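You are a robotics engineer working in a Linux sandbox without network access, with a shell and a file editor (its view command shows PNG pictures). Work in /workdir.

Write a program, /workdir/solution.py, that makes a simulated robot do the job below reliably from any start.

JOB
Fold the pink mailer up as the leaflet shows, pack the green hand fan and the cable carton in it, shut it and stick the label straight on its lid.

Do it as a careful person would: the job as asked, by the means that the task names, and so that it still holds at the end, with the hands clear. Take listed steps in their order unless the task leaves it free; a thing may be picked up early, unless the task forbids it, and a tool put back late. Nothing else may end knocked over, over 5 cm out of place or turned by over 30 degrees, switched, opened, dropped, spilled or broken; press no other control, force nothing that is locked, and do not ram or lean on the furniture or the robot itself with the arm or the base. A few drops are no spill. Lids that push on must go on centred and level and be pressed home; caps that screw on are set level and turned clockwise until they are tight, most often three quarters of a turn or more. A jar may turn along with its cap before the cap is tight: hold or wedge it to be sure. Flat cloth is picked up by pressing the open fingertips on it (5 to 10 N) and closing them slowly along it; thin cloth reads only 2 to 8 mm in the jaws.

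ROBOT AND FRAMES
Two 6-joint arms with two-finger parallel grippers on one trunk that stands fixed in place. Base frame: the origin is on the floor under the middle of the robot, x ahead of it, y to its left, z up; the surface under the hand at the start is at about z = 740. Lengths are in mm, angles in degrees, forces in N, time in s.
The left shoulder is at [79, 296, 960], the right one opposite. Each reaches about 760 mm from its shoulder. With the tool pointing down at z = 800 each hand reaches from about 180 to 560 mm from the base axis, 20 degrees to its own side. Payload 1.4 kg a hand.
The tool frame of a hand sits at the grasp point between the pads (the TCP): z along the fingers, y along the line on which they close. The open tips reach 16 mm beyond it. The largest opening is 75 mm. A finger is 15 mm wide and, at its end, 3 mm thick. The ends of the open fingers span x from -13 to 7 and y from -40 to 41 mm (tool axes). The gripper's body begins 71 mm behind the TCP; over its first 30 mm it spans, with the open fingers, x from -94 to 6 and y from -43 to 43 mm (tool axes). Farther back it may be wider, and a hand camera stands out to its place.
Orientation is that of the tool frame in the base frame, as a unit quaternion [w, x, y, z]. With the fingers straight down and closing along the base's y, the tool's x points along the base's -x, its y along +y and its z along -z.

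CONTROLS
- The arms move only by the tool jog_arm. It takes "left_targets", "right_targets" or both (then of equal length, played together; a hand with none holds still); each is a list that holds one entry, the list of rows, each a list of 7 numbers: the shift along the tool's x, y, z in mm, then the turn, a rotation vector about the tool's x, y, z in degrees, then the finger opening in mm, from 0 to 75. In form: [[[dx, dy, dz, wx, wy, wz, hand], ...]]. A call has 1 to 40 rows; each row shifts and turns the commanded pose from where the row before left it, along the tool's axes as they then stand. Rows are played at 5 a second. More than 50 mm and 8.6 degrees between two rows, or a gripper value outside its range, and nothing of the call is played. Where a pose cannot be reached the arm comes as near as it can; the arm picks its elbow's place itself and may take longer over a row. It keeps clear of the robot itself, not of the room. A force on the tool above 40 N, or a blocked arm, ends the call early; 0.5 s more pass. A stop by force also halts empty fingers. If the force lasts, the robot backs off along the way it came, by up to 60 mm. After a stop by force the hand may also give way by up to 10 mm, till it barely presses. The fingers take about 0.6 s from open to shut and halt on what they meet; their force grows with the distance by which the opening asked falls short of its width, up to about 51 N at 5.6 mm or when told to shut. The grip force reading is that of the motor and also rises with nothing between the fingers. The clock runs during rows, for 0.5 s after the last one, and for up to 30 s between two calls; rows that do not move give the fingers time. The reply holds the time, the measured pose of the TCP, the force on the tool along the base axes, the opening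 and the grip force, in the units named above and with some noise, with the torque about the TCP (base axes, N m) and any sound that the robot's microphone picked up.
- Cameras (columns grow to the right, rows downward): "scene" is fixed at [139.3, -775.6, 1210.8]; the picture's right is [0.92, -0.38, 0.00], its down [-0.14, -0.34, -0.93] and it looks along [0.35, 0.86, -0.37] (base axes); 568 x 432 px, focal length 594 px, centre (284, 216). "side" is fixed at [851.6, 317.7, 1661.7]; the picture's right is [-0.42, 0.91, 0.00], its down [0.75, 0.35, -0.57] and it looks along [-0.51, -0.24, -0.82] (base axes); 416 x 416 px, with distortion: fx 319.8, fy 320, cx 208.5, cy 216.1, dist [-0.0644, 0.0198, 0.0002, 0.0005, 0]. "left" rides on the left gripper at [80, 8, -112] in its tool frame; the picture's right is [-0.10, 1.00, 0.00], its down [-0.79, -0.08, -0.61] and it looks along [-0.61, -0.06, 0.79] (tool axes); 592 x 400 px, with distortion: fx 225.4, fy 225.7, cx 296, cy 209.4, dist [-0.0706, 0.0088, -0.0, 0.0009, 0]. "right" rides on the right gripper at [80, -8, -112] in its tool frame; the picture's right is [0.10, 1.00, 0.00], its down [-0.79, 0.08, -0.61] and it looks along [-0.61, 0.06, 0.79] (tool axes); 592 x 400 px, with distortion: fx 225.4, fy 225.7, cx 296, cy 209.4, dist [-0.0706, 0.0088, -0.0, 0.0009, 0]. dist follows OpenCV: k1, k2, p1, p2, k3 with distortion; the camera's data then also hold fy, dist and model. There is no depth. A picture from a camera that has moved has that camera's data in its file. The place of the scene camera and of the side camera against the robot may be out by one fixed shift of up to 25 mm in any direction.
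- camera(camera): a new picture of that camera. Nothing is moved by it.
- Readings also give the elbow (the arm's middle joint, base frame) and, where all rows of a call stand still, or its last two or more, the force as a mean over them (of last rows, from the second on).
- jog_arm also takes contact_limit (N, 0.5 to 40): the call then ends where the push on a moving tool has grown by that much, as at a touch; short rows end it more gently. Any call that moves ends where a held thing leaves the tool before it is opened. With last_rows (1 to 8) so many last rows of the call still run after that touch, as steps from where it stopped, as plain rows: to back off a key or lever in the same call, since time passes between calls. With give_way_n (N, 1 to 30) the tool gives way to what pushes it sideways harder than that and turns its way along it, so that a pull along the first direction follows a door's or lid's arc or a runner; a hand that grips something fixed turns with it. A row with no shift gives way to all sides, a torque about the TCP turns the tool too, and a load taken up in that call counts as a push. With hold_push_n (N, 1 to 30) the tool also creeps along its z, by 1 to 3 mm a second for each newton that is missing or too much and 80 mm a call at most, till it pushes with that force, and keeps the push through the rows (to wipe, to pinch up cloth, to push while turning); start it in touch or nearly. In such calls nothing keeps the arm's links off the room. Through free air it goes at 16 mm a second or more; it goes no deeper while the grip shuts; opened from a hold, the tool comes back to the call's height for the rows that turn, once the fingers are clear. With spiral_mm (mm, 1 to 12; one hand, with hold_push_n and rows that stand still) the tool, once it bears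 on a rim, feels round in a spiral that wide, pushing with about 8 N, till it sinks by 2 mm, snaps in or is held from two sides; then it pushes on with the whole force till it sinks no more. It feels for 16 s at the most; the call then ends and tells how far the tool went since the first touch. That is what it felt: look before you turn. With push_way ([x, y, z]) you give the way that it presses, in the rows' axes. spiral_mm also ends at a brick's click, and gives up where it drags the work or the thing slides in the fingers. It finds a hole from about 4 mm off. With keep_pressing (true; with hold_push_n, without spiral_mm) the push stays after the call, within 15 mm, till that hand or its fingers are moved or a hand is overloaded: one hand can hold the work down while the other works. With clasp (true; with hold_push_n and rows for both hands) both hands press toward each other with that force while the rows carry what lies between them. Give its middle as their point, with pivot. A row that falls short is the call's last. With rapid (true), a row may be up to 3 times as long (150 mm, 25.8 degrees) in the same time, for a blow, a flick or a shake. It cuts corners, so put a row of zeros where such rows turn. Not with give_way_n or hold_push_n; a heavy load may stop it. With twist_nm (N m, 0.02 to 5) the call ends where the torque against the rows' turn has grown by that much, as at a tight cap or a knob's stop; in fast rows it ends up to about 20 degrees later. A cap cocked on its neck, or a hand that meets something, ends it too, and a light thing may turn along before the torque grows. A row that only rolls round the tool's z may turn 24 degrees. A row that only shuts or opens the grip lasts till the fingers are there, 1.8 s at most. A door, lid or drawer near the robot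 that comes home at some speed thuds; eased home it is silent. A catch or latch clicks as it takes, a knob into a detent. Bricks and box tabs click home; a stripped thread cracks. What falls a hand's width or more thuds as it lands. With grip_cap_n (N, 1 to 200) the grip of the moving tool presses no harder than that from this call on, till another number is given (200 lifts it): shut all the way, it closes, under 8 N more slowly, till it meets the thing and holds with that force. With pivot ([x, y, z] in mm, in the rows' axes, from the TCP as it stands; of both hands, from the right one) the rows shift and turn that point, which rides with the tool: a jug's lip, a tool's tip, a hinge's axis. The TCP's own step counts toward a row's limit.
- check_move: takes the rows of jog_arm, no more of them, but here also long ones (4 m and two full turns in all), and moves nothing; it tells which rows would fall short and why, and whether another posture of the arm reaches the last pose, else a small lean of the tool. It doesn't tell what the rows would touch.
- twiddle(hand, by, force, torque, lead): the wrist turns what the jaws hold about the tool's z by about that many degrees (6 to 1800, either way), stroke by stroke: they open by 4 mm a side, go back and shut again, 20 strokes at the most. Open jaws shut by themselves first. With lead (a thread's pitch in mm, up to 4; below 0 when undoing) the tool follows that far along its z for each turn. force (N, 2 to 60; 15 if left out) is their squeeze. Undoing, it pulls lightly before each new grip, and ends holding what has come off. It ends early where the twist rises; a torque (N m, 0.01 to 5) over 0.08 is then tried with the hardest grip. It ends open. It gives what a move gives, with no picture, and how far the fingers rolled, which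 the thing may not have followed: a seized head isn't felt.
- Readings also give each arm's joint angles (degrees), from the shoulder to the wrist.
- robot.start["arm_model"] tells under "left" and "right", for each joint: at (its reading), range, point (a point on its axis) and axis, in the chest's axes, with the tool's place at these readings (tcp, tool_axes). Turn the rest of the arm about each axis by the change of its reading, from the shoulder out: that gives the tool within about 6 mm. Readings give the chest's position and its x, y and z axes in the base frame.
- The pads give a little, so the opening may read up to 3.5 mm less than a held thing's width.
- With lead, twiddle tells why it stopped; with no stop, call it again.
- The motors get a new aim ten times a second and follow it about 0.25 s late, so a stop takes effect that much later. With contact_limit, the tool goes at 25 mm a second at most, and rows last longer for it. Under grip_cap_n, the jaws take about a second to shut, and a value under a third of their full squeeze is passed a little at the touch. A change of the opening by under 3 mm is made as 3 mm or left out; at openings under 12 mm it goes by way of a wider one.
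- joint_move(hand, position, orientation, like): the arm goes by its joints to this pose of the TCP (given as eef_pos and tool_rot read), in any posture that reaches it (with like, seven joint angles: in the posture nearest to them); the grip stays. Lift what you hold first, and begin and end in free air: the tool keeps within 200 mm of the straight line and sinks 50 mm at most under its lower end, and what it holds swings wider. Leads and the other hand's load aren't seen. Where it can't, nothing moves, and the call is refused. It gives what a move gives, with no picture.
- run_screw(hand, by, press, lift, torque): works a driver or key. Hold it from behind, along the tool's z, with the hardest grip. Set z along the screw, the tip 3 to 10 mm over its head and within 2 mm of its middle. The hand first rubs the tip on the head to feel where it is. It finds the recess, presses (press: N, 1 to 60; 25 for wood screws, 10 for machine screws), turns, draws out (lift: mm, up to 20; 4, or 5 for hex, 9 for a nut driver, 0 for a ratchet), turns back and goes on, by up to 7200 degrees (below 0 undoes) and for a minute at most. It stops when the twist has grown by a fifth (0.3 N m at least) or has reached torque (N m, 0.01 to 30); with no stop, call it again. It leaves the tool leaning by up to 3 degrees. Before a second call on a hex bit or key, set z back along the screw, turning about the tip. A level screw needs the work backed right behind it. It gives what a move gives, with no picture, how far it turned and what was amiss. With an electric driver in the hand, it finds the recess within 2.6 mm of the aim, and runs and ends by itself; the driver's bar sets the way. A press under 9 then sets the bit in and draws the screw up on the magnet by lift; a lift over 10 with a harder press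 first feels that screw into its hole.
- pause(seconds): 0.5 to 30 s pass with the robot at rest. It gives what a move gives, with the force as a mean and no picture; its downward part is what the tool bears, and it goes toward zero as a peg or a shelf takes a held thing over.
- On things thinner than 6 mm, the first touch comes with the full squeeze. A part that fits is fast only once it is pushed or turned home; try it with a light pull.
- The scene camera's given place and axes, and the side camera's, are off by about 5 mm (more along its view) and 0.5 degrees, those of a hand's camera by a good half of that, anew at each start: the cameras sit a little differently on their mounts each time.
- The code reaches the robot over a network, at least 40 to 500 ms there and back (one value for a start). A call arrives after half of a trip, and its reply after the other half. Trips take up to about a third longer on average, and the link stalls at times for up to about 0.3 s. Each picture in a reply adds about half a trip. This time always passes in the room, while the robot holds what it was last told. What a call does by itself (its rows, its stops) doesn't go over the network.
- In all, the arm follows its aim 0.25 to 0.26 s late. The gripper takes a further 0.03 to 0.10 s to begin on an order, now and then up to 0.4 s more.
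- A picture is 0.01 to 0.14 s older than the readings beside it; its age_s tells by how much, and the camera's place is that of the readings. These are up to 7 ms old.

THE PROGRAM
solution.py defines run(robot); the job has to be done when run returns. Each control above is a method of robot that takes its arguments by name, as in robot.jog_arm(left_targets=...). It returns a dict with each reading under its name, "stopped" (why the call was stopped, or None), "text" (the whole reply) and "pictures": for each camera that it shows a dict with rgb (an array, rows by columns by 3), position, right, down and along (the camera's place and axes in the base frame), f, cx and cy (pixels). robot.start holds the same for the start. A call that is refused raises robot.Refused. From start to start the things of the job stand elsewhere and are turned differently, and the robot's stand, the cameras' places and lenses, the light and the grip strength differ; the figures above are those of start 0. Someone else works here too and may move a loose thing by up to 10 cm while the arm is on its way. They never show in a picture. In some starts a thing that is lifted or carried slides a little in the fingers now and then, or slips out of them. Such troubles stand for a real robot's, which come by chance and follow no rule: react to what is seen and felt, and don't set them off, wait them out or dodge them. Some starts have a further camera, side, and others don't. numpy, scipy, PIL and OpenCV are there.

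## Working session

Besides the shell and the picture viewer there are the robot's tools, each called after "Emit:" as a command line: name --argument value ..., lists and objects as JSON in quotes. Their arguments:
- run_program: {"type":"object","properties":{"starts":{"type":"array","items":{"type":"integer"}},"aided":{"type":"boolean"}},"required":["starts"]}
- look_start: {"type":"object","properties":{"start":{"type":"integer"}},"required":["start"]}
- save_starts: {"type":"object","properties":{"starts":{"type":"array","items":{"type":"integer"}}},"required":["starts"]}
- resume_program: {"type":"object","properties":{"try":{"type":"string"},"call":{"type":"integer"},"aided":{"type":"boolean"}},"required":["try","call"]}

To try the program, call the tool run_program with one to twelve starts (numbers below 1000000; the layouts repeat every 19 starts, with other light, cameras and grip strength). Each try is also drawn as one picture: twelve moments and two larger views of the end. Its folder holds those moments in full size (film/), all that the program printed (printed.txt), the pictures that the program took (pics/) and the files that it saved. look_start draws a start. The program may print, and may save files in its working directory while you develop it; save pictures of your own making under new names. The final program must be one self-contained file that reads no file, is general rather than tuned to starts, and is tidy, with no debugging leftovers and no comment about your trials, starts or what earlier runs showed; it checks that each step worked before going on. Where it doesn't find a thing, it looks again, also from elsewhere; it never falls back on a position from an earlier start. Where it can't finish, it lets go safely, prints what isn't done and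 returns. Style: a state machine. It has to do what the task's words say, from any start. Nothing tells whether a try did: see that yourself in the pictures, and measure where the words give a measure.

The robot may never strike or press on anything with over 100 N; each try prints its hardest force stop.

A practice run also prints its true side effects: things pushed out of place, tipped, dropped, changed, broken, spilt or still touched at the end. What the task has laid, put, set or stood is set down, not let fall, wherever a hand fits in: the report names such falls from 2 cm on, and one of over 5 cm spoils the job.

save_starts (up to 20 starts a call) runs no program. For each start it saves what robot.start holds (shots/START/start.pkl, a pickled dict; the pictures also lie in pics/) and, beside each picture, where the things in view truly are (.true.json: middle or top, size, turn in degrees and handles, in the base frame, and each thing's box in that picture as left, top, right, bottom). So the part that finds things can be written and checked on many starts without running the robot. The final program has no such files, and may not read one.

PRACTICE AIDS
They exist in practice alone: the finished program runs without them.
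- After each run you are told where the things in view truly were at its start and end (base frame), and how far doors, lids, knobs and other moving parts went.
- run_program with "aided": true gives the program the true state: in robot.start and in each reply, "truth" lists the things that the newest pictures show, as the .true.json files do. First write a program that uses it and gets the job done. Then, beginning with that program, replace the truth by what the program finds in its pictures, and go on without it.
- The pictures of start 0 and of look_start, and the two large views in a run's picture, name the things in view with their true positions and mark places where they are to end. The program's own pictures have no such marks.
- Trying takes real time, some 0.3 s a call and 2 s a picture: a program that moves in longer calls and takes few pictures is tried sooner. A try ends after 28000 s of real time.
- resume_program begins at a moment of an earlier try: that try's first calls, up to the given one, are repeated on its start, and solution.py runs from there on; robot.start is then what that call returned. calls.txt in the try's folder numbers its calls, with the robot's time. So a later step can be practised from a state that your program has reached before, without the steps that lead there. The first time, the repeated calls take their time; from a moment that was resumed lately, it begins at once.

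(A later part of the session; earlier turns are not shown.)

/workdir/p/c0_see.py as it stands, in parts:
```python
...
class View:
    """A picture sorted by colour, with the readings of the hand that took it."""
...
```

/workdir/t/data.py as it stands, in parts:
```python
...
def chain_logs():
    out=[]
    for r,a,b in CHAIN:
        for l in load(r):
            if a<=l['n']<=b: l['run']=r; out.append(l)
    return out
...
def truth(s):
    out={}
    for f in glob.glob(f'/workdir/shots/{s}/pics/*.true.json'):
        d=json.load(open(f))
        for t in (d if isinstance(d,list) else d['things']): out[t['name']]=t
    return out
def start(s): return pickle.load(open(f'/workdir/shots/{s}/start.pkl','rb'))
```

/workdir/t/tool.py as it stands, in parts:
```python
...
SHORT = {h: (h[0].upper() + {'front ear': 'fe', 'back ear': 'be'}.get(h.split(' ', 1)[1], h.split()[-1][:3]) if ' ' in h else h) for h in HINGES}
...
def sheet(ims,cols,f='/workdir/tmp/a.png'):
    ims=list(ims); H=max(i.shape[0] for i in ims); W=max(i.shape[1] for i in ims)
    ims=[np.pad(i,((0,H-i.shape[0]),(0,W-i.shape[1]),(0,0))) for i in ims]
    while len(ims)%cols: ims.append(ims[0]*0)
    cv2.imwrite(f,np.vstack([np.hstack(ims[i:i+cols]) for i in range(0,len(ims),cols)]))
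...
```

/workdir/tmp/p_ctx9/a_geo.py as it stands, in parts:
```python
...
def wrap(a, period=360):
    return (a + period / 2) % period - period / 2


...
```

```bash
cd /workdir && cat p/x_dev.py p/y_exp.py t/o11.py t/data.py t/dry.py t/tool.py t/lg.py; ls runs | tail -20; ls shots | head -50
```

```text
# ================================================================ development only
import pickle, glob, copy, os, traceback
np.set_printoptions(suppress=True, precision=1, linewidth=200)
SHORT = {h: (h[0].upper() + {'front ear': 'fe', 'back ear': 'be'}.get(h.split(' ', 1)[1], h.split()[-1][:3]) if ' ' in h else h) for h in HINGES}
LONG = {v: k for k, v in SHORT.items()}


def truth_of(reply):
    out = {}
    for t in reply.get('truth', []):
        n = t['name'].replace('pink mailer ', '')
        for a, b in ((' wall top', ' top'), (' lid wing', ' wing'), (' wall', ''), (' flap', ''), ('pink mailer', 'box'), ('green hand ', ''), ('cable ', '')):
            n = n.replace(a, b)
        out[n] = t
    return out


class Spy:
    def __init__(s, robot):
        s.robot, s.start, s.Refused, s.n, s.log, s.ang, s.seen, s.tbox, s.things, s.job, s.snaps = robot, robot.start, getattr(robot, 'Refused', Exception), 0, [], dict(FLAT), set(), None, {}, None, {}
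        s.note(robot.start)
        if RESUME: s.start = dict(s.start, pictures=pickle.load(open('/workdir/shots/2/start.pkl', 'rb'))['pictures'])

    def note(s, r):
        tr = truth_of(r); s.seen = set(tr); s.things.update(tr)
        s.ang = {k: tr[k]['now'] if k in tr and 'now' in tr[k] else s.ang[k] for k in HINGES}
        if 'box' in tr: s.tbox = [*tr['box']['centre'], wrap(tr['box']['yaw'] + 90), tr['box']['tilt']]

    def thing(s, n):
        t = s.things[n]; B = on_table(*np.array(s.tbox)[[0, 1, 3]]); return n + ('' if n in s.seen else '?'), apply(inv(B), t['centre']).round(), round(wrap(t['yaw'] - s.tbox[3])), t['tilt']

    def __getattr__(s, name):
        def call(**kw):
            r = getattr(s.robot, name)(**kw); s.n += 1; s.note(r); j = s.job
            ex = [x for x in r['text'].split('\n') if x and not x.startswith(('left_', 'right_', 'time', 'chest', 'stops so', 'left joints', 'right joints'))]
            if ex and name != 'camera': print('  NOTE', s.n, ex)
            s.log.append(dict(n=s.n, call=name, kw=kw if name == 'camera' else None, r=r, ang=s.ang, seen=s.seen, tbox=s.tbox, x=j.tracker.x.copy(), P=j.tracker.P.astype(np.float64) if name == 'camera' else None, aim=dict(j.arms.aim), rows=kw, arms=j.arms.reply if name == 'camera' else None))
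            if name == 'camera': s.log[-1]['arms'] = {k: v for k, v in j.arms.reply.items() if k != 'pictures'}
            return r
        return call


class Dev(Job):
    def snapshot(s, tag=''):
        spy = s.robot; skip = ('robot', 'tracker', 'arms')
        plain = lambda o: {k: ({a: b for a, b in v.items() if a != 'pictures'} if k == 'reply' else v) for k, v in o.__dict__.items() if k not in skip}
        spy.snaps[spy.n] = freeze(copy.deepcopy(dict(job=plain(s), tracker=plain(s.tracker), arms=plain(s.arms), spy={k: getattr(spy, k) for k in ('n', 'ang', 'tbox', 'things')})))
        if tag: print(f'== {tag} @{spy.n} t={s.arms.reply["time_s"]:.0f}', s.folds())

    def restore(s, run, n):
        d = thaw(pickle.load(open(glob.glob(f'/workdir/runs/{run}_*')[0] + '/snaps.pkl', 'rb'))[n])
        s.__dict__.update(d['job']); s.tracker.__dict__.update(d['tracker']); s.arms.__dict__.update(d['arms']); s.robot.__dict__.update(d['spy'])

    def know(s):
        th = s.robot.things
        for n in ('fan', 'carton'): s.things[n] = on_table(*(np.array(th[n]['centre'][:2]) + s.bias[:2]), th[n]['yaw'] + 90 * (n == 'fan'))
        L = on_table(*(np.array(th['label']['centre'][:2]) + s.bias[:2]), th['label']['yaw'] + 90); s.label = L @ shift(z=75)
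        s.others = [block(L, (-28, -62, 0), (95, 62, 76))]

    def folds(s, names=None):
        spy = s.robot; names = [LONG[k] for k in names.split() if k != 'box'] if names is not None else [k for k in HINGES if abs(spy.ang[k]) > 2.5]
        return ' '.join(f"{SHORT[k]}={spy.ang[k]:.0f}{'' if k in spy.seen else '?'}" for k in names) + f" box{[round(v) for v in spy.tbox] if spy.tbox else ''}"

    def show(s, hand, tag='', names=None):
        a = s.arms; B = inv(s.box); p = apply(B @ a.where(hand), TIP); e = p - apply(B @ s.tracker.true_pose(hand, a.aim[hand]), TIP); r = lambda v: np.round(v).astype(int)
        print(f"#{s.robot.n} {tag} {hand[0]}{r(p)} e{r(e)} F{r(a.reply[hand + '_ft_force'])} w{a.width(hand):.0f}", s.folds(names)); s.snapshot()

    def peek(s, hand, tag='', names=None):
        spy = s.robot; seen = set()
        for cam in (hand, OTHER[hand], 'side', 'scene')[:2 if QUICK else 4]: spy.camera(camera=cam); seen |= spy.seen
        spy.seen = seen; H = hand[0].upper(); s.show(hand, tag, names or f'front back {H}fe {H}be {H}win {H}out {H}top {H}inn')

    def look(s, hand, *need):
        "truth-assisted"
        spy, t = s.robot, s.tracker; pic = spy.camera(camera=hand)['pictures'][hand]
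        for cam in ('scene', 'side'):
            if {'box', *need} - spy.seen: seen = spy.seen; spy.camera(camera=cam); spy.seen |= seen
        for k in HINGES: t.loosen(t.index(k), .4 if k in spy.seen else 5, spy.ang[k])
        tb = np.array(spy.tbox)[[0, 1, 3]] + s.bias; moved = np.abs(tb - t.x[42:45]) > [2.5, 2.5, 1.2]
        for k in range(3): t.loosen(42 + k, [1., 1., .4][k], tb[k] if moved.any() else None) if moved.any() else None
        t.P[42:45, 42:45] += np.diag([.5, .5, .2]) ** 2
        t.update(hand, s.arms.reading(hand), s.arms.width(hand), pic)
        for k in HINGES: t.x[t.index(k)] = spy.ang[k]


TUPLES = {c.__name__: c for c in (Way, Block)}
def freeze(o):
    if type(o).__name__ in TUPLES: return {'__t': type(o).__name__, 'v': freeze(list(o))}
    if isinstance(o, dict): return {k: freeze(v) for k, v in o.items()}
    return [freeze(v) for v in o] if isinstance(o, list) else o
def thaw(o):
    if isinstance(o, dict): return TUPLES[o['__t']](*thaw(o['v'])) if '__t' in o else {k: thaw(v) for k, v in o.items()}
    return [thaw(v) for v in o] if isinstance(o, list) else o


def run(robot):
    spy = Spy(robot); j = spy.job = Dev(spy)
    if RESUME: j.restore(*RESUME); j.holding = {h: w and next(v for k, v in globals().items() if k.startswith('HOLD_') and norm(v.point - w.point) < 15) for h, w in j.holding.items()}
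    try: experiment(j)
    except Trouble as e: print('TROUBLE', spy.n, e, [f.name for f in traceback.extract_tb(e.__traceback__)][1:])
    finally:
        if not DRY: j.snapshot('end'); pickle.dump(spy.log, open('log.pkl', 'wb')); pickle.dump(spy.snaps, open('snaps.pkl', 'wb'))
DRY = QUICK = False


def tab(j, h):
    o, t, i = [j.robot.ang[f'{h} {k}'] for k in ('outer', 'top', 'inner')]
    return 'Y%.2f Z%.2f w%.1f g%.1f' % (113.3 + 75 * cosd(o) + 7 * cosd(o + t) + 74.7 * cosd(o + t + i), 1.5 + 75 * sind(o) + 7 * sind(o + t) + 74.7 * sind(o + t + i), j.arms.width(h), j.arms.reply[h + '_grasp_force'])
RESUME=('083',334)
def lab(j,tag,cams=('scene',)):
    for c in cams: j.robot.camera(camera=c)
    a=j.arms; t=j.robot.things['label']; Li=inv(j.label); T=Li@a.where('right')
    print(j.robot.n,tag,'tip',apply(T,TIP).round(),'aim',apply(Li@j.tracker.true_pose('right',a.aim['right']),TIP).round(),'F',np.round(a.reply['right_ft_force']),t['centre'],t['foot_top_z'],t['yaw'],t['tilt'],j.robot.tbox); j.snapshot()
def fit(j,G,level=1.):
    pic=j.robot.camera(camera='right')['pictures']['right']; L,n=fit_label(pic,j.tracker.camera('right',j.arms.reading('right')),G,level)
    D=inv(G)@L; print('fit',n,D[:3,3],to_rotvec(D[:3,:3])); return G if DRY else L
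def experiment(j):
    j.things={}; a=j.arms; tilt=32
    P=lambda g=0: label_pinch(tilt,0,g)
    a.travel('right',P(32).moved(j.label@shift(x=-32)),j.obstacles())
    j.label=L=fit(j,j.label)
    a.follow({'right':[P(32).moved(L@shift(x=3))]},8)
    a.follow({'right':[P(g).moved(L) for g in (22,12)]+[P().moved(L)]*6},8); lab(j,'shut')
    def roll(deg,z=0): return P().moved(L@shift(0,16.7,z)@pose(rot('x',deg))@shift(y=-16.7))
    for deg,z in ((10,0),(20,3),(20,20)):
        a.follow({'right':[roll(deg,z)]*2},4,3); lab(j,f'roll {deg} {z}')
    if not DRY and j.robot.things['label']['tilt']<3: raise Trouble('stuck')
    a.follow({'right':[roll(10,50),roll(0,75)]},8,3); lab(j,'up')
    straight=shift(x=-16.7)@pose(rot('y',tilt))@shift(x=16.7)
    G=a.where('right')@inv(P().pose)@straight
    H=fit(j,G,10.)
    j.label=L=j.box@ON_LID
    a.travel('right',P().moved(shift(z=70)@L),j.obstacles()); G=a.where('right')@inv(P().pose)@straight; H=fit(j,G,10.); lab(j,'over')
    for z in (30,15,6,0,-3):
        a.follow({'right':[P().moved(shift(z=z)@L)]*2},6); lab(j,f'down {z}',('scene','right'))
    w=way((35,0,79),lean(70,25,160))
    j.goto('left',w.moved(shift(z=25))); j.do('left',[w,w.pushing(0,0,-8)],8); lab(j,'held')
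    o=Way(P().pose@shift(y=-4),10).moved(L)
    a.follow({'right':[o]*4},6); lab(j,'open',('scene','right'))
    a.follow({'right':[o.moved(shift(x=-15,z=2))]*2},4); lab(j,'back15',('scene','right'))
    a.follow({'right':[o.moved(shift(x=-35,z=8))]*2},4); lab(j,'back35',('scene','right'))
    j.do('left',[w,w.moved(shift(z=40))]); lab(j,'off',('scene','right','side'))
from data import *
import time
L=chain_logs(); st=start(2); t=Tracker(st); rng=np.random.default_rng(int(sys.argv[1]) if len(sys.argv)>1 else 0)
def over(v,t):
    im=v.pic['rgb'][...,::-1].copy(); C=t.camera(v); good,P,N,m,_=mailer_edges(v,C,t.poses(),3)
    cs,_=cv2.findContours(mailer_mask(v.pic,C,t.poses()),cv2.RETR_LIST,cv2.CHAIN_APPROX_NONE); cv2.drawContours(im,cs,-1,(255,0,0),1)
    for p,e in zip(project(v.pic,apply(inv(C),P)),m): cv2.circle(im,tuple(np.int32(p)),2,(0,255,255) if abs(e)<1.5 else (0,0,255),-1)
    return im
views=[View(k,p,st) for k,p in st['pictures'].items()]
votes=0;W=0
for v in views:
    e,w=from_above(v.pic,t.camera(v),v.evidence('mailer'),3); votes=votes+e*w; W=W+w
pl,q=match_shape(votes/(W+.05),[p.outline for p in PANELS.values()],np.arange(-45,46,3),30); print(pl,q)
t.place(pl,30)
for v in views:
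    if v.name in HANDS:
        t0=t.x.copy(); print(v.name,t.update(v,(24,16,12,8,5,3,3)),t.fit,t.x[t.BOX])
last=dict(FLAT); ims={}
for a,b in zip(L,L[1:]+[L[-1]]):
    if a['call']!='camera' or a['kw']['camera'] not in HANDS or a['n']>334: continue
    nxt=[l for l in L if l['n']>a['n'] and not(l['call']=='camera' and l['kw']['camera'] not in HANDS)][0]
    if np.allclose(nxt['x'],a['x']): continue
    h=a['kw']['camera']; v=View(h,a['r']['pictures'][h],a['arms']); ang=nxt['ang']; t0=time.time()
    t.drift(); ch=[k for k in HINGES if abs(ang[k]-last[k])>8]
    for k in ch: t.expect(k,ang[k]+rng.normal(0,4)); last[k]=ang[k]
    tb=np.array(nxt['tbox'])[[0,1,3]]
    if 'ptb' in globals() and norm(tb[:2]-ptb[:2])>9: t.place(t.x[t.BOX]+tb-ptb+rng.normal(0,3,3)*[1,1,.3],6)
    ptb=tb
    for k in ch: t.scan([v],k)
    ok=t.update(v); A_=t.angles()
    tip=lambda T:apply(T,TIP); old=Tracker(st)
    print(a['n'],h[0],'ok' if ok else 'LOST',t.fit,'box',(t.x[t.BOX]-tb).round(1),' '.join(f"{SHORT[k]}{A_[k]-ang[k]:+.0f}({t.doubt(k):.0f})" for k in HINGES if abs(A_[k]-ang[k])>3 and k in a['seen']|nxt['seen']),'%.1fs'%(time.time()-t0))
    im=over(v,t); cv2.putText(im,str(a['n']),(4,30),0,1,(0,255,255),2); ims[a['n']]=im
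pickle.dump(ims,open('/workdir/tmp/ims.pkl','wb'))
from tool import *
CHAIN=[('030',0,20),('038',21,44),('045',45,71),('048',72,106),('064',107,120),('067',121,146),('076',147,203),('077',204,225),('079',226,275),('083',276,334),('090',335,400)]
def chain_logs():
    out=[]
    for r,a,b in CHAIN:
        for l in load(r):
            if a<=l['n']<=b: l['run']=r; out.append(l)
    return out
def hand_pics(L):
    return [l for l in L if l['call']=='camera' and l['kw']['camera'] in HANDS]
if __name__=='__main__':
    L=chain_logs(); H=hand_pics(L); print(len(H)); ims=[]
    for l in H:
        if l['n']<335 and l['P'] is not None:
            im=l['r']['pictures'][l['kw']['camera']]['rgb'][...,::-1].copy(); cv2.putText(im,str(l['n'])+l['kw']['camera'][0],(4,30),0,1.1,(0,255,255),3); ims.append(cv2.resize(im,None,fx=.33,fy=.33,interpolation=cv2.INTER_AREA))
    print(len(ims)); sheet(ims[:88],8)
import json
def truth(s):
    out={}
    for f in glob.glob(f'/workdir/shots/{s}/pics/*.true.json'):
        d=json.load(open(f))
        for t in (d if isinstance(d,list) else d['things']): out[t['name']]=t
    return out
def start(s): return pickle.load(open(f'/workdir/shots/{s}/start.pkl','rb'))
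import sys,pickle,os
sys.path.insert(0,'/workdir/t'); import tool as T, numpy as np, time
g={'__name__':'sol'}; exec(compile(open('/workdir/solution.py').read(),'solution.py','exec'),g); g['DRY']=True; worst={}
class Fake:
    def __init__(s): s.start=pickle.load(open('/workdir/shots/%s/start.pkl'%os.environ.get('S','2'),'rb')); s.t=0
    def __getattr__(s,k):
        def call(**kw):
            j=s.job; r=dict(s.start,stopped=None,text='time: 0',truth=[]); s.t+=.5+.2*max([len(v[0]) for a,v in kw.items() if a.endswith('targets')],default=0); r['time_s']=s.t
            for h in T.HANDS:
                A=s.last.get(h,j.arms.aim[h]); r[h+'_eef_pos']=A[:3,3]; r[h+'_tool_rot']=np.roll(T.Rotation.from_matrix(A[:3,:3]).as_quat(),1); r[h+'_width']=j.arms.grip[h]
            return r
        return call
fake=Fake(); fake.last={}
init=g['Dev'].__init__
def init2(s,r):
    fake.job=s; r.tbox=r.tbox or [318,-10,741,-2,0]; init(s,r)
g['Dev'].__init__=init2
follow=g['Arms'].follow; play=g['Arms'].play; travel=g['Arms'].travel
def follow2(s,ways,*a,**k):
    f=sys._getframe(1)
    while f.f_code.co_name in('do','follow2'): f=f.f_back
    w=worst.setdefault(f.f_code.co_name,dict(lim=(99,),hand=(99,),plate=(99,),table=(99,)))
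    for i in range(min(map(len,ways.values()))):
        for h in ways: s_.true[h]=(ways[h][i].pose,ways[h][i].grip)
        A={h:T.arm_parts(h,*s_.true.get(h,(s.where(h),s.grip[h]))) for h in T.HANDS}; w['hand']=min(w['hand'],T.pair_dist(A['left'],A['right']))
        for h in ways:
            q=T.ik(h,s.aim_for(h,ways[h][i])); w['lim']=min(w['lim'],(T.joint_margin(q),h[0],str(q.round())))
            w['plate']=min(w['plate'],(*T.body_gap(h,s.aim_for(h,ways[h][i]),ways[h][i].grip),h[0]))
            w['table']=min(w['table'],*[(P[:,2].min()-740,h[0],k) for k,P in A[h].items() if k[-1]!='0'])
    for h in ways: fake.last[h]=s.tracker.command(h,ways[h][-1].pose)
    follow(s,ways,*a,**k)
def travel2(s,h,w,*a,**k):
    fake.last.pop(h,0); s_.true.pop(h,0); t=time.time(); travel(s,h,w,*a,**k)
    if time.time()-t>3: print('slow plan %.0f s'%(time.time()-t),sys._getframe(2).f_code.co_name)
class s_: true={}
g['Arms'].follow=follow2; g['Arms'].travel=travel2
D=g['Dev']; D.look=lambda s,*a,**k:None; D.show=lambda s,*a,**k:None; D.snapshot=lambda s,*a:None
D.edge_height=lambda s,h,e:30*('back' in sys._getframe(1).f_locals)
def after(name,f):
    if not hasattr(D,name): return
    old=getattr(D,name)
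    def new(s,*a,**k):
        out=old(s,*a,**k)
        for key,v in f(*a,**k).items():
            if key=='box': s.tracker.x[42:45]=v[0,3],v[1,3],T.yaw_of(v)
            else: s.tracker.x[s.tracker.index(key)]=v
        return out
    setattr(D,name,new)
after('drag',lambda goal,*a,**k:{'box':goal}); after('lift_edge',lambda h,e,top:{e.hinge.replace('left',h):22})
after('raise_wall',lambda w,t:{w:.4*t}); after('crease_back_wall',lambda:{'back':85}); after('crease_front_wall',lambda:{'front':85})
after('bend_flap',lambda h:{f'{h} outer':3,f'{h} top':10}); after('fold_ear',lambda h,w:{f'{h} {w} ear':80}); after('roll_side',lambda h,*a:{f'{h} outer':90,f'{h} top':90,f'{h} inner':90})
after('fold_wing',lambda h:{f'{h} wing':88}); after('bend_tuck',lambda:{'tuck':38}); after('shut_lid',lambda:{'lid':90,'tuck':90})
try: g['run'](fake); print('dry done, t=%.0f'%fake.t)
finally:
    for t,w in worst.items():
        bad=[f"{k} {v[0]:.0f} {' '.join(v[1:])}" for k,v in w.items() if v[0]<dict(lim=4,hand=15,plate=20,table=4)[k]]
        if bad: print(repr(t),'; '.join(bad))
import glob,pickle,sys,os
for _f in sorted(glob.glob('/workdir/p/[a-w]*_*.py')): exec(compile(open(_f).read(),_f,'exec'))
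from scipy.spatial import cKDTree, ConvexHull
np.set_printoptions(suppress=True, precision=1, linewidth=200)
SHORT = {h: (h[0].upper() + {'front ear': 'fe', 'back ear': 'be'}.get(h.split(' ', 1)[1], h.split()[-1][:3]) if ' ' in h else h) for h in HINGES}
LONG = {v: k for k, v in SHORT.items()}
def A(base=FLAT,**kw):
    a=dict(base)
    for k,v in kw.items():
        for n in HINGES:
            if SHORT[n]==k or SHORT[n][1:]==k and ' ' in n: a[n]=v
    return a
def hullpts(V,step):
    V=np.array(V,float); h=ConvexHull(V); out=[]
    for s in h.simplices:
        a,b,c=V[s]; n=int(np.ceil(max(norm(b-a),norm(c-a),norm(c-b))/step))
        out+=[a+(b-a)*i/n+(c-a)*j/n for i in range(n+1) for j in range(n+1-i)]
    out=np.array(out); _,k=np.unique(np.round(out/step*1.2),axis=0,return_index=True); return np.r_[V,out[k]]
def boxv(x,y,z): return [(a,b,c) for a in x for b in y for c in z]
def cyl(p,q,r,n=12):
    p,q=np.array(p,float),np.array(q,float); d=unit(q-p); u=unit(np.cross(d,[.3,.5,.81])); v=np.cross(d,u)
    return [e+r*(np.cos(a)*u+np.sin(a)*v) for e in (p,q) for a in np.arange(n)*2*np.pi/n]
FING=[boxv((-8,7),(0,3),(16,))+boxv((-33,7),(0,6.6),(-14,)), boxv((-33,7),(0,6.6),(-14,))+boxv((-68,7),(0,18),(-42,)), boxv((-68,7),(0,18),(-42,))+boxv((-95,7),(0,25),(-52,-60))]
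PARTS={'rail':(5,boxv((-95,7),(-46,46),(-57,-82))),'barrel':(5,cyl((-44,0,-82),(-44,0,-195),29)),'boom':(5,boxv((-15,80),(-5,5),(-116,-126))),'cam':(5,[np.array(v)@rot('y',38)+[87,0,-121] for v in boxv((-12,12),(-20,20),(-12,12))]),
 'yawm':(3,cyl((-35,0,74.4),(-97,0,74.4),30)),'pitch':(3,cyl((0,-35,0),(0,35,0),32)+boxv((-60,-30),(-25,25),(60,))),'fore':(2,cyl((-60,0,40),(-60,0,215),36))}
PP={k:hullpts(v,9 if j==5 else 14) for k,(j,v) in PARTS.items()}; FP=[hullpts(v,s) for v,s in zip(FING,(4,6,8))]
def arm_parts(h,T,w,verts=False):
    q=ik(h,T); ch=chain(h,q); Tq=fk(h,q); D=T@inv(Tq); out={}
    for k,(j,v) in PARTS.items(): out[k]=apply(D@(Tq if j==5 else pose(ch[j][2],ch[j][0])),v if verts else PP[k])
    for s in (1,-1):
        for i in range(3): out[f'f{"+" if s>0 else "-"}{i}']=apply(T,(np.array(FING[i] if verts else FP[i])+[0,w/2,0])*[1,s,1])
    return out
def box_dist(P,lo,hi):
    d=np.maximum(np.array(lo)-P,P-np.array(hi)); return norm(np.maximum(d,0))+np.minimum(d.max(1),0)
def seg_dist(P,a,b):
    t=np.clip((P-a)@(b-a)/((b-a)@(b-a)),0,1); return norm(P-a-t[:,None]*(b-a))
def body_gap(h,T,w):
    P=arm_parts(h,T,w); ch=chain(h,ik(h,T)); V=np.vstack([v for k,v in P.items() if k!='fore']); sh=shoulder(h)
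    return min(min((box_dist(v,(-200,-450,790),(150,450,850)).min(),k) for k,v in P.items()),(seg_dist(V,sh-[0,0,110],sh).min()-40,'foot'),(seg_dist(V,ch[1][0],ch[2][0]).min()-35,'upper'))
def pair_dist(A,B):
    kb=list(B); t=cKDTree(np.vstack([B[k] for k in kb])); ib=np.repeat(np.arange(len(kb)),[len(B[k]) for k in kb]); best=(99,'','')
    for k,P in A.items():
        d,i=t.query(P,distance_upper_bound=99); j=d.argmin()
        if d[j]<best[0]: best=(d[j],k,kb[ib[i[j]]])
    return best
def poly_dist(poly,p):
    a=poly[None]; e=np.roll(poly,-1,0)[None]-a; d=p[:,None]-a
    t=np.clip((d*e).sum(2)/(e*e).sum(2),0,1); return norm(d-t[...,None]*e).min(1)*~inside(poly,p)
def panel_clear(parts,B,ang,skip=(),far=30):
    "skip: panels that the fingers may touch"
    ks=[k for k in parts if k!='fore']; P=np.vstack([parts[k] for k in ks]); ib=np.repeat(np.arange(len(ks)),[len(parts[k]) for k in ks]); fin=np.array([k[:2] in('f+','f-') for k in ks])[ib]
    best=(far,'','')
    for n,T in panel_poses(B,ang).items():
        Q=(P-T[:3,3])@T[:3,:3]; po=PANELS[n].outline; m=(np.abs(Q[:,2]-1.5)<best[0]+2)&(Q[:,:2]>po.min(0)-best[0]).all(1)&(Q[:,:2]<po.max(0)+best[0]).all(1)
        if SHORT.get(n,n) in skip: m&=~fin
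        if m.any():
            d=np.hypot(poly_dist(po,Q[m,:2]),np.maximum(np.abs(Q[m,2]-1.5)-1.5,0)); i=d.argmin()
            if d[i]<best[0]: best=(d[i],ks[ib[m][i]],SHORT.get(n,n))
    return best
def check(w,ang,skip=(),xs=(390,),ys=(-100,0,100),other=None):
    "left-hand way in the box frame"
    out={}
    def put(k,v): out[k]=min(out.get(k,v),v)
    for x in xs:
      for i,y in enumerate(ys):
        B=on_table(x,y,0); T=B@w.pose; q=ik('left',T); m=np.minimum(q-JOINT_RANGE[:,0],JOINT_RANGE[:,1]-q); put('lim',(m.min(),f'q{m.argmin()} y{y}'))
        if m.min()<-5: continue
        P=arm_parts('left',T,w.grip)
        put('table',min((V[:,2].min()-740,k) for k,V in P.items() if k[-1]!='0'))
        g=body_gap('left',T,w.grip); put('body',(g[0]-14,g[1]))
        if i in (0,len(ys)-1) and x==xs[0]: put('card',panel_clear(P,B,ang,skip))
        if other is not None and i==len(ys)//2: put('hand',pair_dist(P,arm_parts('right',B@other.mirrored().pose,other.grip)))
    return out
def fmt(o): return '; '.join(f"{k} {v[0]:.0f} {' '.join(v[1:])}" for k,v in o.items() if v[0]<25)
def worst(o): return min(v[0] for v in o.values())
def faces_of(V):
    V=np.array(V,float); return [V[s] for s in ConvexHull(V).simplices]
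def scene(B,ang,hands,extra=()):
    F=[(apply(T,np.c_[PANELS[n].outline,np.full(len(PANELS[n].outline),1.5)]),(170,160,245),True) for n,T in panel_poses(B,ang).items()]
    for h,(T,w) in hands.items():
        for k,V in arm_parts(h,T,w,True).items(): F+=[(f,(200,120,60) if h=='left' else (70,170,70),False) for f in faces_of(V)]
    for V in extra: F+=[(f,(110,110,110),False) for f in faces_of(V)]
    return F
def render(F,B,az,el,c=(0,0,70),size=(400,330),sc=.75):
    d=-np.array([cosd(el)*cosd(az),cosd(el)*sind(az),sind(el)]); r=unit(np.cross(d,[0,0,1])); R=np.c_[r,np.cross(d,r),d]
    W,Hh=size; im=np.full((Hh,W,3),235,np.uint8); Z=np.full((Hh,W),1e9)
    for P,col,edge in F:
        Q=(apply(inv(B),P)-c)@R*sc+[W/2,Hh/2,0]; n=unit(np.cross(Q-Q.mean(0),np.roll(Q,-1,0)-Q.mean(0)).sum(0))
        lo=np.maximum(Q[:,:2].min(0).astype(int)-1,0); hi=np.minimum(Q[:,:2].max(0).astype(int)+2,size)
        if (hi<=lo).any(): continue
        m=np.zeros((hi-lo)[::-1],np.uint8); pts=np.int32((Q[:,:2]-lo)*16); cv2.fillPoly(m,[pts],1,shift=4)
        if edge: cv2.polylines(m,[pts],True,2,1,shift=4)
        x,y=np.meshgrid(np.arange(lo[0],hi[0]),np.arange(lo[1],hi[1])); z=np.clip(Q[0,2]-(n[0]*(x-Q[0,0])+n[1]*(y-Q[0,1]))/(n[2] if abs(n[2])>1e-3 else 1e-3),Q[:,2].min(),Q[:,2].max())-(m==2)*.8
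        s=np.s_[lo[1]:hi[1],lo[0]:hi[0]]; k=(m>0)&(z<Z[s]); Z[s][k]=z[k]
        im[s][k]=np.array(col)*(.55+.45*abs(n@[.3,.5,.81])); im[s][k&(m==2)]=(40,20,90)
    return im
def sheet(ims,cols,f='/workdir/tmp/a.png'):
    ims=list(ims); H=max(i.shape[0] for i in ims); W=max(i.shape[1] for i in ims)
    ims=[np.pad(i,((0,H-i.shape[0]),(0,W-i.shape[1]),(0,0))) for i in ims]
    while len(ims)%cols: ims.append(ims[0]*0)
    cv2.imwrite(f,np.vstack([np.hstack(ims[i:i+cols]) for i in range(0,len(ims),cols)]))
def draw(states,views,B=None,cols=None,**kw):
    B=on_table(390,0,0) if B is None else B
    sheet([render(scene(B,ang,{h:(B@(w if h=='left' else w.mirrored()).pose,w.grip) for h,w in hands.items()}),B,*v,**kw) for v in views for ang,hands in states],cols or len(states))
def load(run): return pickle.load(open(glob.glob(f'/workdir/runs/{run}*')[0]+'/log.pkl','rb'))
def optimise(f,x0,steps,n=250,seed=0):
    rng=np.random.default_rng(seed); x=np.array(x0,float); best=f(x); s=1.
    for i in range(n):
        c=x+rng.normal(0,1,len(x))*np.array(steps)*s*(rng.random(len(x))<max(.3,2/len(x))); v=f(c)
        if v>best: x,best=c,v
        s=1-.8*i/n
    return x,best
def aim_of(w,B):
    w=w.moved(B); q=ik('left',w.pose); tq=np.array([ax@np.cross(w.point-o,w.force) for o,ax,_ in chain('left',q)]); q2=q+np.degrees(tq/1000/JOINT_STIFFNESS); T=fk('left',q2)
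    return norm(apply(T,TIP)-apply(w.pose,TIP)),joint_margin(q2),body_gap('left',T,w.grip)[0]
def aim_way(w,B,hand='left'):
    w=(w if hand=='left' else w.mirrored()).moved(B); q=ik(hand,w.pose); tq=np.array([ax@np.cross(w.point-o,w.force) for o,ax,_ in chain(hand,q)])
    return fk(hand,q+np.degrees(tq/1000/JOINT_STIFFNESS))
def aim_gap(w,H,B):
    "left way w, right way H: distance of the left command to the right command and to the right true pose"
    L=arm_parts('left',aim_way(w,B),w.grip); drop=lambda P:{k:v for k,v in P.items() if k[:2] not in('f+','f-') and k not in('cam','boom')}
    return min(pair_dist(drop(L),drop(arm_parts('right',T,0))) for T in (aim_way(H,B,'right'),B@H.mirrored().pose))
import itertools
NF=2*len(FINGER_BALLS)
def scores(ways,ang,skip,xs=(365,),ys=(-100,100),other=None,cap=16,tip=0):
    "ball-model margin of many left-hand ways (box frame)"
    names=[n for n in PANELS for _ in range(2 if n.endswith('wing') else 1)]; out=np.full(len(ways),99.)
    grips=np.array([w.grip for w in ways])
    for x in xs:
      for y in ys:
        B=on_table(x,y,0); Q=np.array([ik('left',B@w.pose) for w in ways]); out=np.minimum(out,joint_margin(Q)); bl=mailer_blocks(B,ang)
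        for g in set(grips):
            m=(grips==g)&(out>-5)
            if not m.any(): continue
            C,r=arm_balls('left',Q[m],g); s=clearances(C,r,FURNITURE[1:]).min(1)-12
            low=np.ones(len(r),bool); low[[i+k for i in range(6) for k in (0,NF//2)]]=False
            s=np.minimum(s,clearances(C[:,low],r[low],FURNITURE[:1])[:,0]+3)
            s=np.minimum(s,clearances(C[:,NF:],r[NF:],bl).min(1))
            s=np.minimum(s,clearances(C[:,:NF],r[:NF],[b for b,n in zip(bl,names) if SHORT.get(n,n) not in skip]).min(1)+tip)
            if other is not None:
                o=other.mirrored().moved(B); s=np.minimum(s,clearances(C,r,[],arm_balls('right',ik('right',o.pose),o.grip))[:,0]-14)
            out[m]=np.minimum(out[m],s)
    return np.minimum(out,cap)
def best_path(keys,make,state,grid,lam=.05,keep=500,bonus=lambda k,p:0,**kw):
    "make(key,params)->way; state(key)->(angles,skip)"
    cand=list(itertools.product(*grid)); prev=None; hist=[]
    for k in keys:
        W=[make(k,p) for p in cand]; s=scores(W,*state(k),**kw); c=(kw.get('cap',16)-s)**2/8-np.array([bonus(k,p) for p in cand]); i=np.argsort(c+np.random.rand(len(c))*1e-3)[:keep]
        quat=Rotation.from_matrix([W[j].pose[:3,:3] for j in i]).as_quat(); cost=c[i]; back=None
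        if prev is not None:
            d=2*np.degrees(np.arccos(np.clip(np.abs(quat@prev[0].T),0,1))); tot=prev[1]+lam*d+lam*d*d/30; back=tot.argmin(1); cost=cost+tot.min(1)
        prev=(quat,cost); hist.append((i,back,s))
    j=prev[1].argmin(); out=[]
    for k,(i,back,s) in list(zip(keys,hist))[::-1]:
        out.append((k,*[int(v) for v in cand[i[j]]],'m%.0f'%s[i[j]])); j=back[j] if back is not None else 0
    return out[::-1]
def tip_angle(w,panel,ang,grow=6):
    "least angle (deg) by which the upper finger stands off the panel"
    T=panel_poses(EYE,ang)[panel]; c=np.vstack([(FC2+[0,w.grip/2,0])*[1,s,1] for s in (1,-1)]); Q=apply(inv(T)@w.pose,c); o=PANELS[panel].outline
    m=((Q[:,:2]>o.min(0)-grow)&(Q[:,:2]<o.max(0)+grow)).all(1); d=16-c[:,2]
    return np.degrees(np.arctan2(-Q[m,2],d[m])).min() if m.any() else 45.
FC2=np.array([(x,y,z) for z in np.arange(4,-57,-6.) for x in np.linspace(7,np.interp(z,[-52,-42,-14,16],[-95,-68,-33,-8]),4) for y in (0,np.interp(z,[-52,-42,-14,16],[25,18,6.6,3]))])
from tool import *
def states(run):
    L=load(run); t=Tracker(pickle.load(open('/workdir/shots/2/start.pkl','rb'))); r=None
    for l in L:
        t.x=l['x']; r=l['arms'] or l['r']; l['T']={h:t.true_pose(h,read_pose(r,h)) for h in HANDS}; l['w']={h:r[h+'_width'] for h in HANDS}; l['B']=t.box(); l['rd']=r
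    return {l['n']:l for l in L}
if __name__=='__main__':
    S=states(sys.argv[1]); ns=eval('[%s]'%sys.argv[2])
    if sys.argv[3]=='pic':
        ims=[]
        for n in ns:
            if S[n]['call']=='camera':
                im=list(S[n]['r']['pictures'].values())[0]['rgb'][...,::-1].copy(); cv2.putText(im,str(n),(4,16),0,.6,(0,255,255),2); ims.append(cv2.resize(im,None,fx=float(sys.argv[5]),fy=float(sys.argv[5]),interpolation=cv2.INTER_AREA))
        sheet(ims,int(sys.argv[4]))
    elif sys.argv[3]=='txt':
        for n in ns:
            l=S[n]; print(n,l['call'],'%.1f'%l['rd']['time_s'],*[f"{h[0]}{apply(inv(l['B'])@l['T'][h],TIP).round()}" for h in HANDS],*[f"{SHORT[k]}={v:.0f}" for k,v in l['ang'].items() if abs(v)>2 and k in l['seen']],l['tbox'],l['x'][42:45])
    else:
        kw=eval('dict(%s)'%sys.argv[4]) if len(sys.argv)>4 else {}; ims=[]
        for v in eval(sys.argv[3]):
            for n in ns:
                l=S[n]; im=render(scene(l['B'],l['ang'],{h:(l['T'][h],l['w'][h]) for h in HANDS},[boxv((50,150),(-450,450),(790,850))]),l['B'],*v,**kw); cv2.putText(im,str(n),(4,14),0,.5,(0,0,0),1); ims.append(im)
        sheet(ims,len(ns))
071_start2
072_start2
073_start2
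074_start2
075_start2
076_start2
077_start2
078_start2
079_start2
080_start2
081_start2
082_start2
083_start2
084_start2
085_start2
086_start2
087_start2
088_start2
089_start2
090_start2
0
1
10
11
12
13
14
15
16
17
18
2
3
4
5
6
7
8
9
```

```bash
cd /workdir/t && cat > o12.py <<'E'
from data import *
for s in range(19):
    T=truth(s); g=lambda k:[v for n,v in T.items() if k in n and 'mailer ' not in n][0]
    b,f,c,l=g('mailer'),g('fan'),g('carton'),g('label')
    st=start(s)
    print(s,'box',np.round(b['centre'][:2]),round(wrap(b['yaw']+90)),'fan',np.round(f['centre'][:2]),round(wrap(f['yaw']+90)),'cart',np.round(c['centre'][:2]),round(wrap(c['yaw'],180)),'lab',np.round(l['centre'][:2]),round(wrap(l['yaw']+90)),'side' in st['pictures'],np.round(st['pictures']['scene']['position']))
print(sorted(k for k in T if 'mailer ' not in k))
E
python3 o12.py
```

```text
0 box [327. -46.] -5 fan [279. 425.] -127 cart [506. 403.] 9 lab [ 492. -310.] -18 True [ 139. -776. 1211.]
1 box [367. -78.] -2 fan [505. 377.] -74 cart [360. 300.] 2 lab [ 452. -356.] -11 True [ 355.  904. 1093.]
2 box [318. -10.] -2 fan [248. 391.] -76 cart [532. 304.] 7 lab [ 503. -377.] -7 True [ 356. -873. 1188.]
3 box [410.  41.] 8 fan [330. 285.] 4 cart [520. 351.] -24 lab [ 479. -373.] 36 True [ 203. -882. 1073.]
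4 box [395. -92.] -30 fan [449. 422.] -37 cart [436. 246.] 73 lab [ 497. -419.] -9 True [  -3.  782. 1258.]
5 box [414. -67.] -10 fan [458. 382.] -103 cart [573. 234.] 67 lab [ 588. -370.] 15 True [   73. -1148.  1179.]
6 box [430. -28.] 6 fan [728. 237.] -104 cart [593. 243.] -65 lab [ 632. -412.] 20 True [  173. -1134.  1434.]
7 box [ 357. -175.] -13 fan [465. 271.] 138 cart [546.  35.] -51 lab [ 486. -446.] -23 True [  99. -860. 1183.]
8 box [316.   0.] 11 fan [347. 365.] -59 cart [561. 283.] 37 lab [ 605. -279.] -25 True [ 256.  945. 1120.]
9 box [251. -68.] 0 fan [313. 449.] 51 cart [358. 255.] 31 lab [ 498. -370.] 27 True [ 125. -818. 1305.]
10 box [442. -86.] -32 fan [428. 334.] -96 cart [733. 152.] 62 lab [ 629. -447.] 20 True [  532. -1279.  1318.]
11 box [301. -20.] 11 fan [408. 396.] -72 cart [619. 236.] 30 lab [ 469. -449.] 23 True [ 262. -914. 1186.]
12 box [ 358. -121.] 1 fan [324. 396.] -43 cart [487. 158.] 4 lab [ 503. -381.] 24 True [ 240.  887. 1260.]
13 box [ 306. -161.] -23 fan [311. 274.] 69 cart [471. 235.] -72 lab [ 493. -437.] -15 True [ 151.  818. 1102.]
14 box [351.  18.] 34 fan [257. 363.] -101 cart [427. 356.] -54 lab [ 546. -324.] 23 True [ 742. -826. 1153.]
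15 box [ 427. -104.] -7 fan [533. 200.] 85 cart [346. 206.] -7 lab [ 650. -397.] -29 True [ -147. -1160.  1158.]
16 box [ 319. -138.] -11 fan [451. 196.] 70 cart [315. 374.] 59 lab [ 441. -435.] -17 True [  188. -1672.  1228.]
17 box [369.  75.] 2 fan [432. 439.] -60 cart [605. 401.] -83 lab [ 514. -243.] 0 True [  65.  882. 1119.]
18 box [307.  45.] 5 fan [309. 414.] -89 cart [580. 373.] -21 lab [ 508. -278.] -19 True [ 176. -746. 1158.]
['cable carton', 'green hand fan', 'label', 'pink mailer']
```

View /workdir/tmp/tops.png

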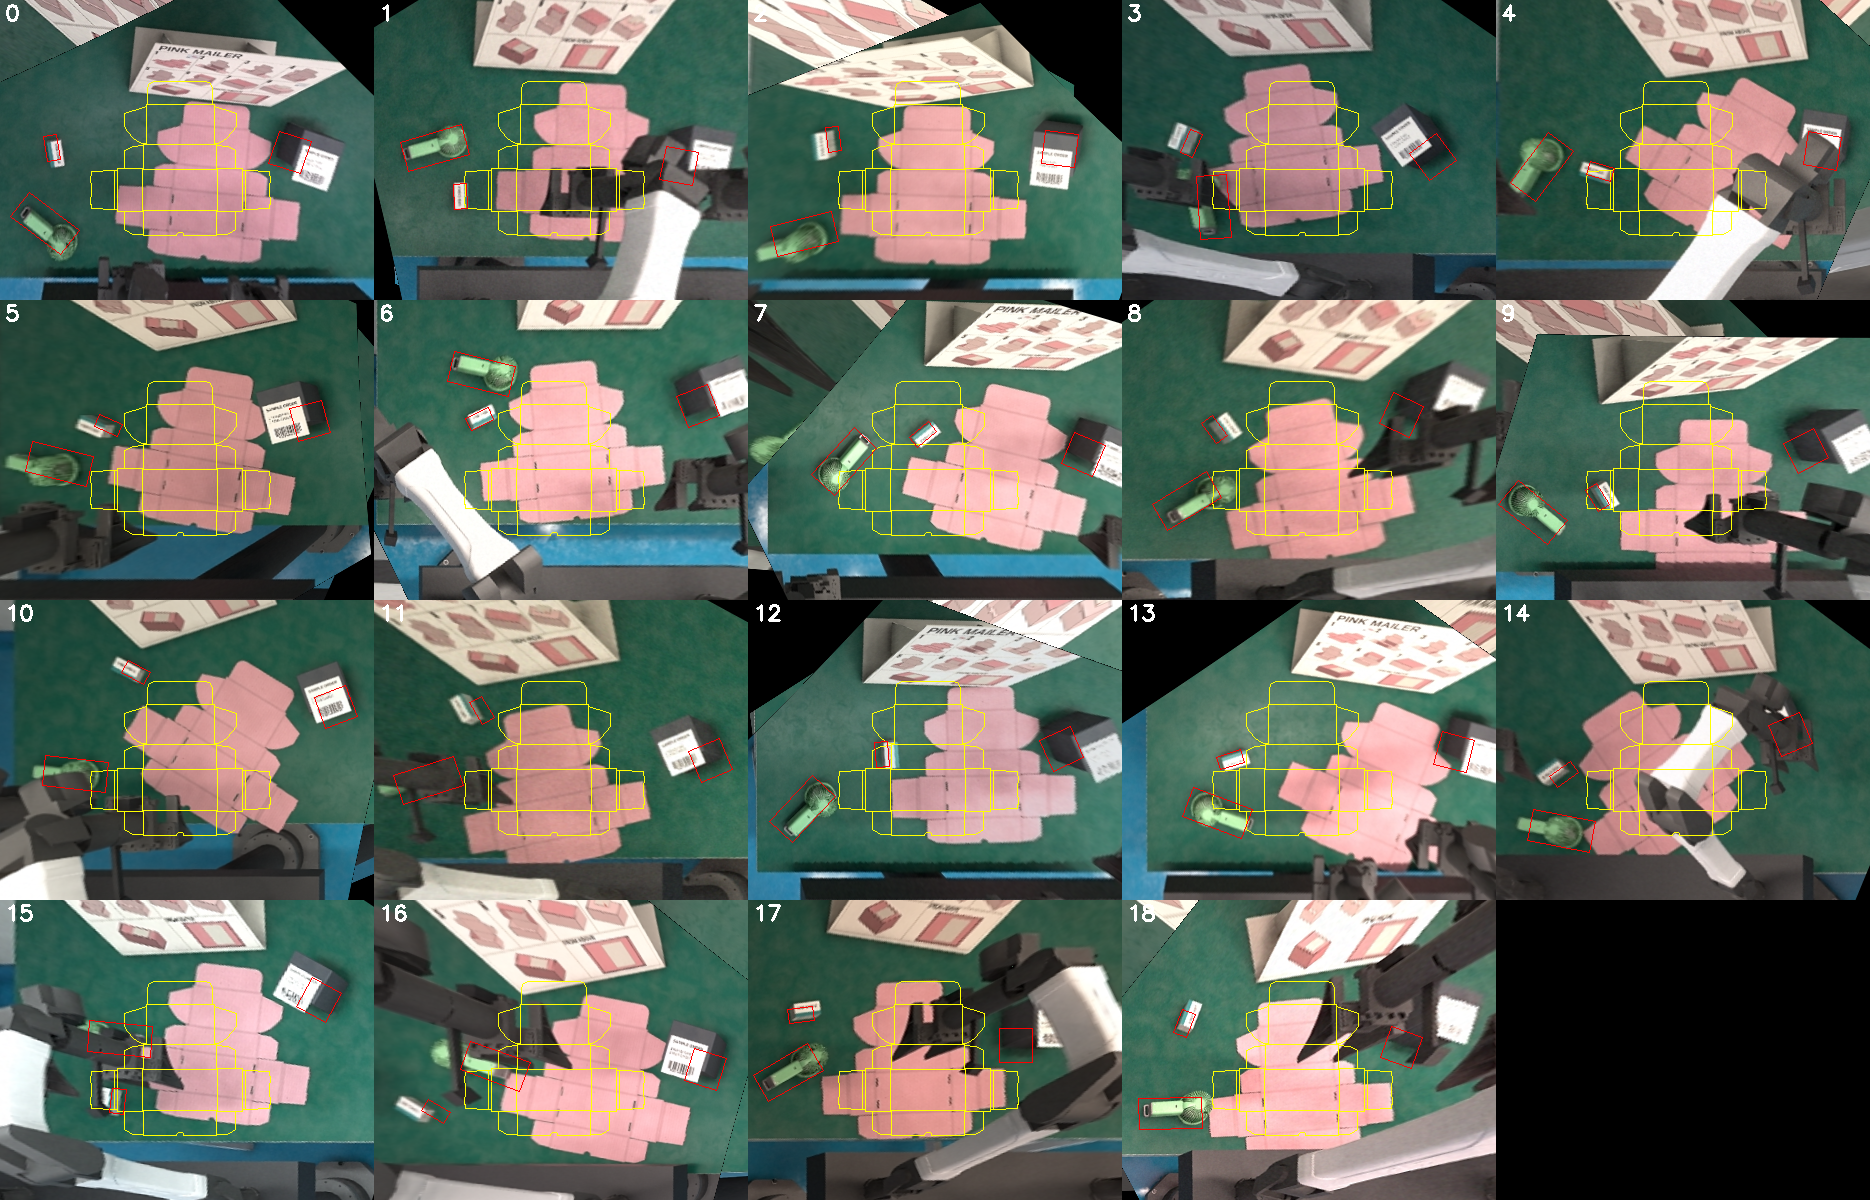

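```bash
cd /workdir/t && cat > o13.py <<'E'
from data import *
ims=[]
for s,k in ((0,'left'),(1,'left'),(3,'left'),(9,'left'),(12,'scene'),(13,'left'),(7,'side'),(16,'scene'),(5,'right')):
    st=start(s); v=View(k,st['pictures'][k],st); im=v.pic['rgb'][...,::-1]; m=np.zeros_like(im)
    for mask,c in ((v.table,(0,70,0)),(v.fan,(0,255,0)),(v.teal,(255,255,0)),(v.white,(255,255,255)),(v.pink,(200,100,255))): m[mask]=c
    ims.append(cv2.resize(np.hstack([im,m]),None,fx=.55,fy=.55,interpolation=cv2.INTER_AREA))
sheet(ims,3)
L=chain_logs()
for l in L:
    if l['n'] in (120,146,203,225,275,334): print(l['n'],{SHORT[k]:round(v) for k,v in l['ang'].items()})
l=[l for l in L if l['call']=='camera'][5]; print(l['r'].keys(),{k:v for k,v in list(l['r']['pictures'].values())[0].items() if k!='rgb'})
E
python3 o13.py
```

```text
120 {'front': 78, 'back': 84, 'lid': 1, 'tuck': 0, 'Lfe': -7, 'Lbe': -17, 'Lwin': 22, 'Lout': 0, 'Ltop': 0, 'Linn': 0, 'Rfe': 80, 'Rbe': -17, 'Rwin': 0, 'Rout': 0, 'Rtop': 1, 'Rinn': 0}
146 {'front': 86, 'back': 87, 'lid': 1, 'tuck': 0, 'Lfe': -7, 'Lbe': -16, 'Lwin': 22, 'Lout': 0, 'Ltop': 1, 'Linn': 0, 'Rfe': 80, 'Rbe': 82, 'Rwin': 0, 'Rout': 0, 'Rtop': 14, 'Rinn': 7}
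203 {'front': 87, 'back': 88, 'lid': -2, 'tuck': 0, 'Lfe': 90, 'Lbe': 90, 'Lwin': -3, 'Lout': 90, 'Ltop': 85, 'Linn': 13, 'Rfe': 90, 'Rbe': 90, 'Rwin': 0, 'Rout': 90, 'Rtop': 84, 'Rinn': 96}
225 {'front': 89, 'back': 88, 'lid': -1, 'tuck': 0, 'Lfe': 90, 'Lbe': 90, 'Lwin': -3, 'Lout': 90, 'Ltop': 88, 'Linn': 91, 'Rfe': 90, 'Rbe': 90, 'Rwin': 0, 'Rout': 90, 'Rtop': 84, 'Rinn': 96}
275 {'front': 90, 'back': 89, 'lid': -4, 'tuck': 0, 'Lfe': 90, 'Lbe': 90, 'Lwin': 94, 'Lout': 90, 'Ltop': 88, 'Linn': 91, 'Rfe': 90, 'Rbe': 90, 'Rwin': 93, 'Rout': 90, 'Rtop': 83, 'Rinn': 96}
334 {'front': 89, 'back': 91, 'lid': 90, 'tuck': 89, 'Lfe': 90, 'Lbe': 90, 'Lwin': 94, 'Lout': 90, 'Ltop': 88, 'Linn': 92, 'Rfe': 90, 'Rbe': 90, 'Rwin': 93, 'Rout': 90, 'Rtop': 83, 'Rinn': 96}
dict_keys(['stopped', 'text', 'taken', 'truth', 'pictures']) {'position': array([ 224.1, -192.7,  941.1]), 'right': array([-0.7,  0.7,  0.1]), 'down': array([0.5, 0.4, 0.8]), 'along': array([ 0.5,  0.6, -0.7]), 'f': 225.4, 'cx': 296.0, 'cy': 209.4, 'fy': 225.7, 'dist': array([-0.1,  0. , -0. ,  0. ,  0. ]), 'model': 'radial', 'age_s': 0.022}
```

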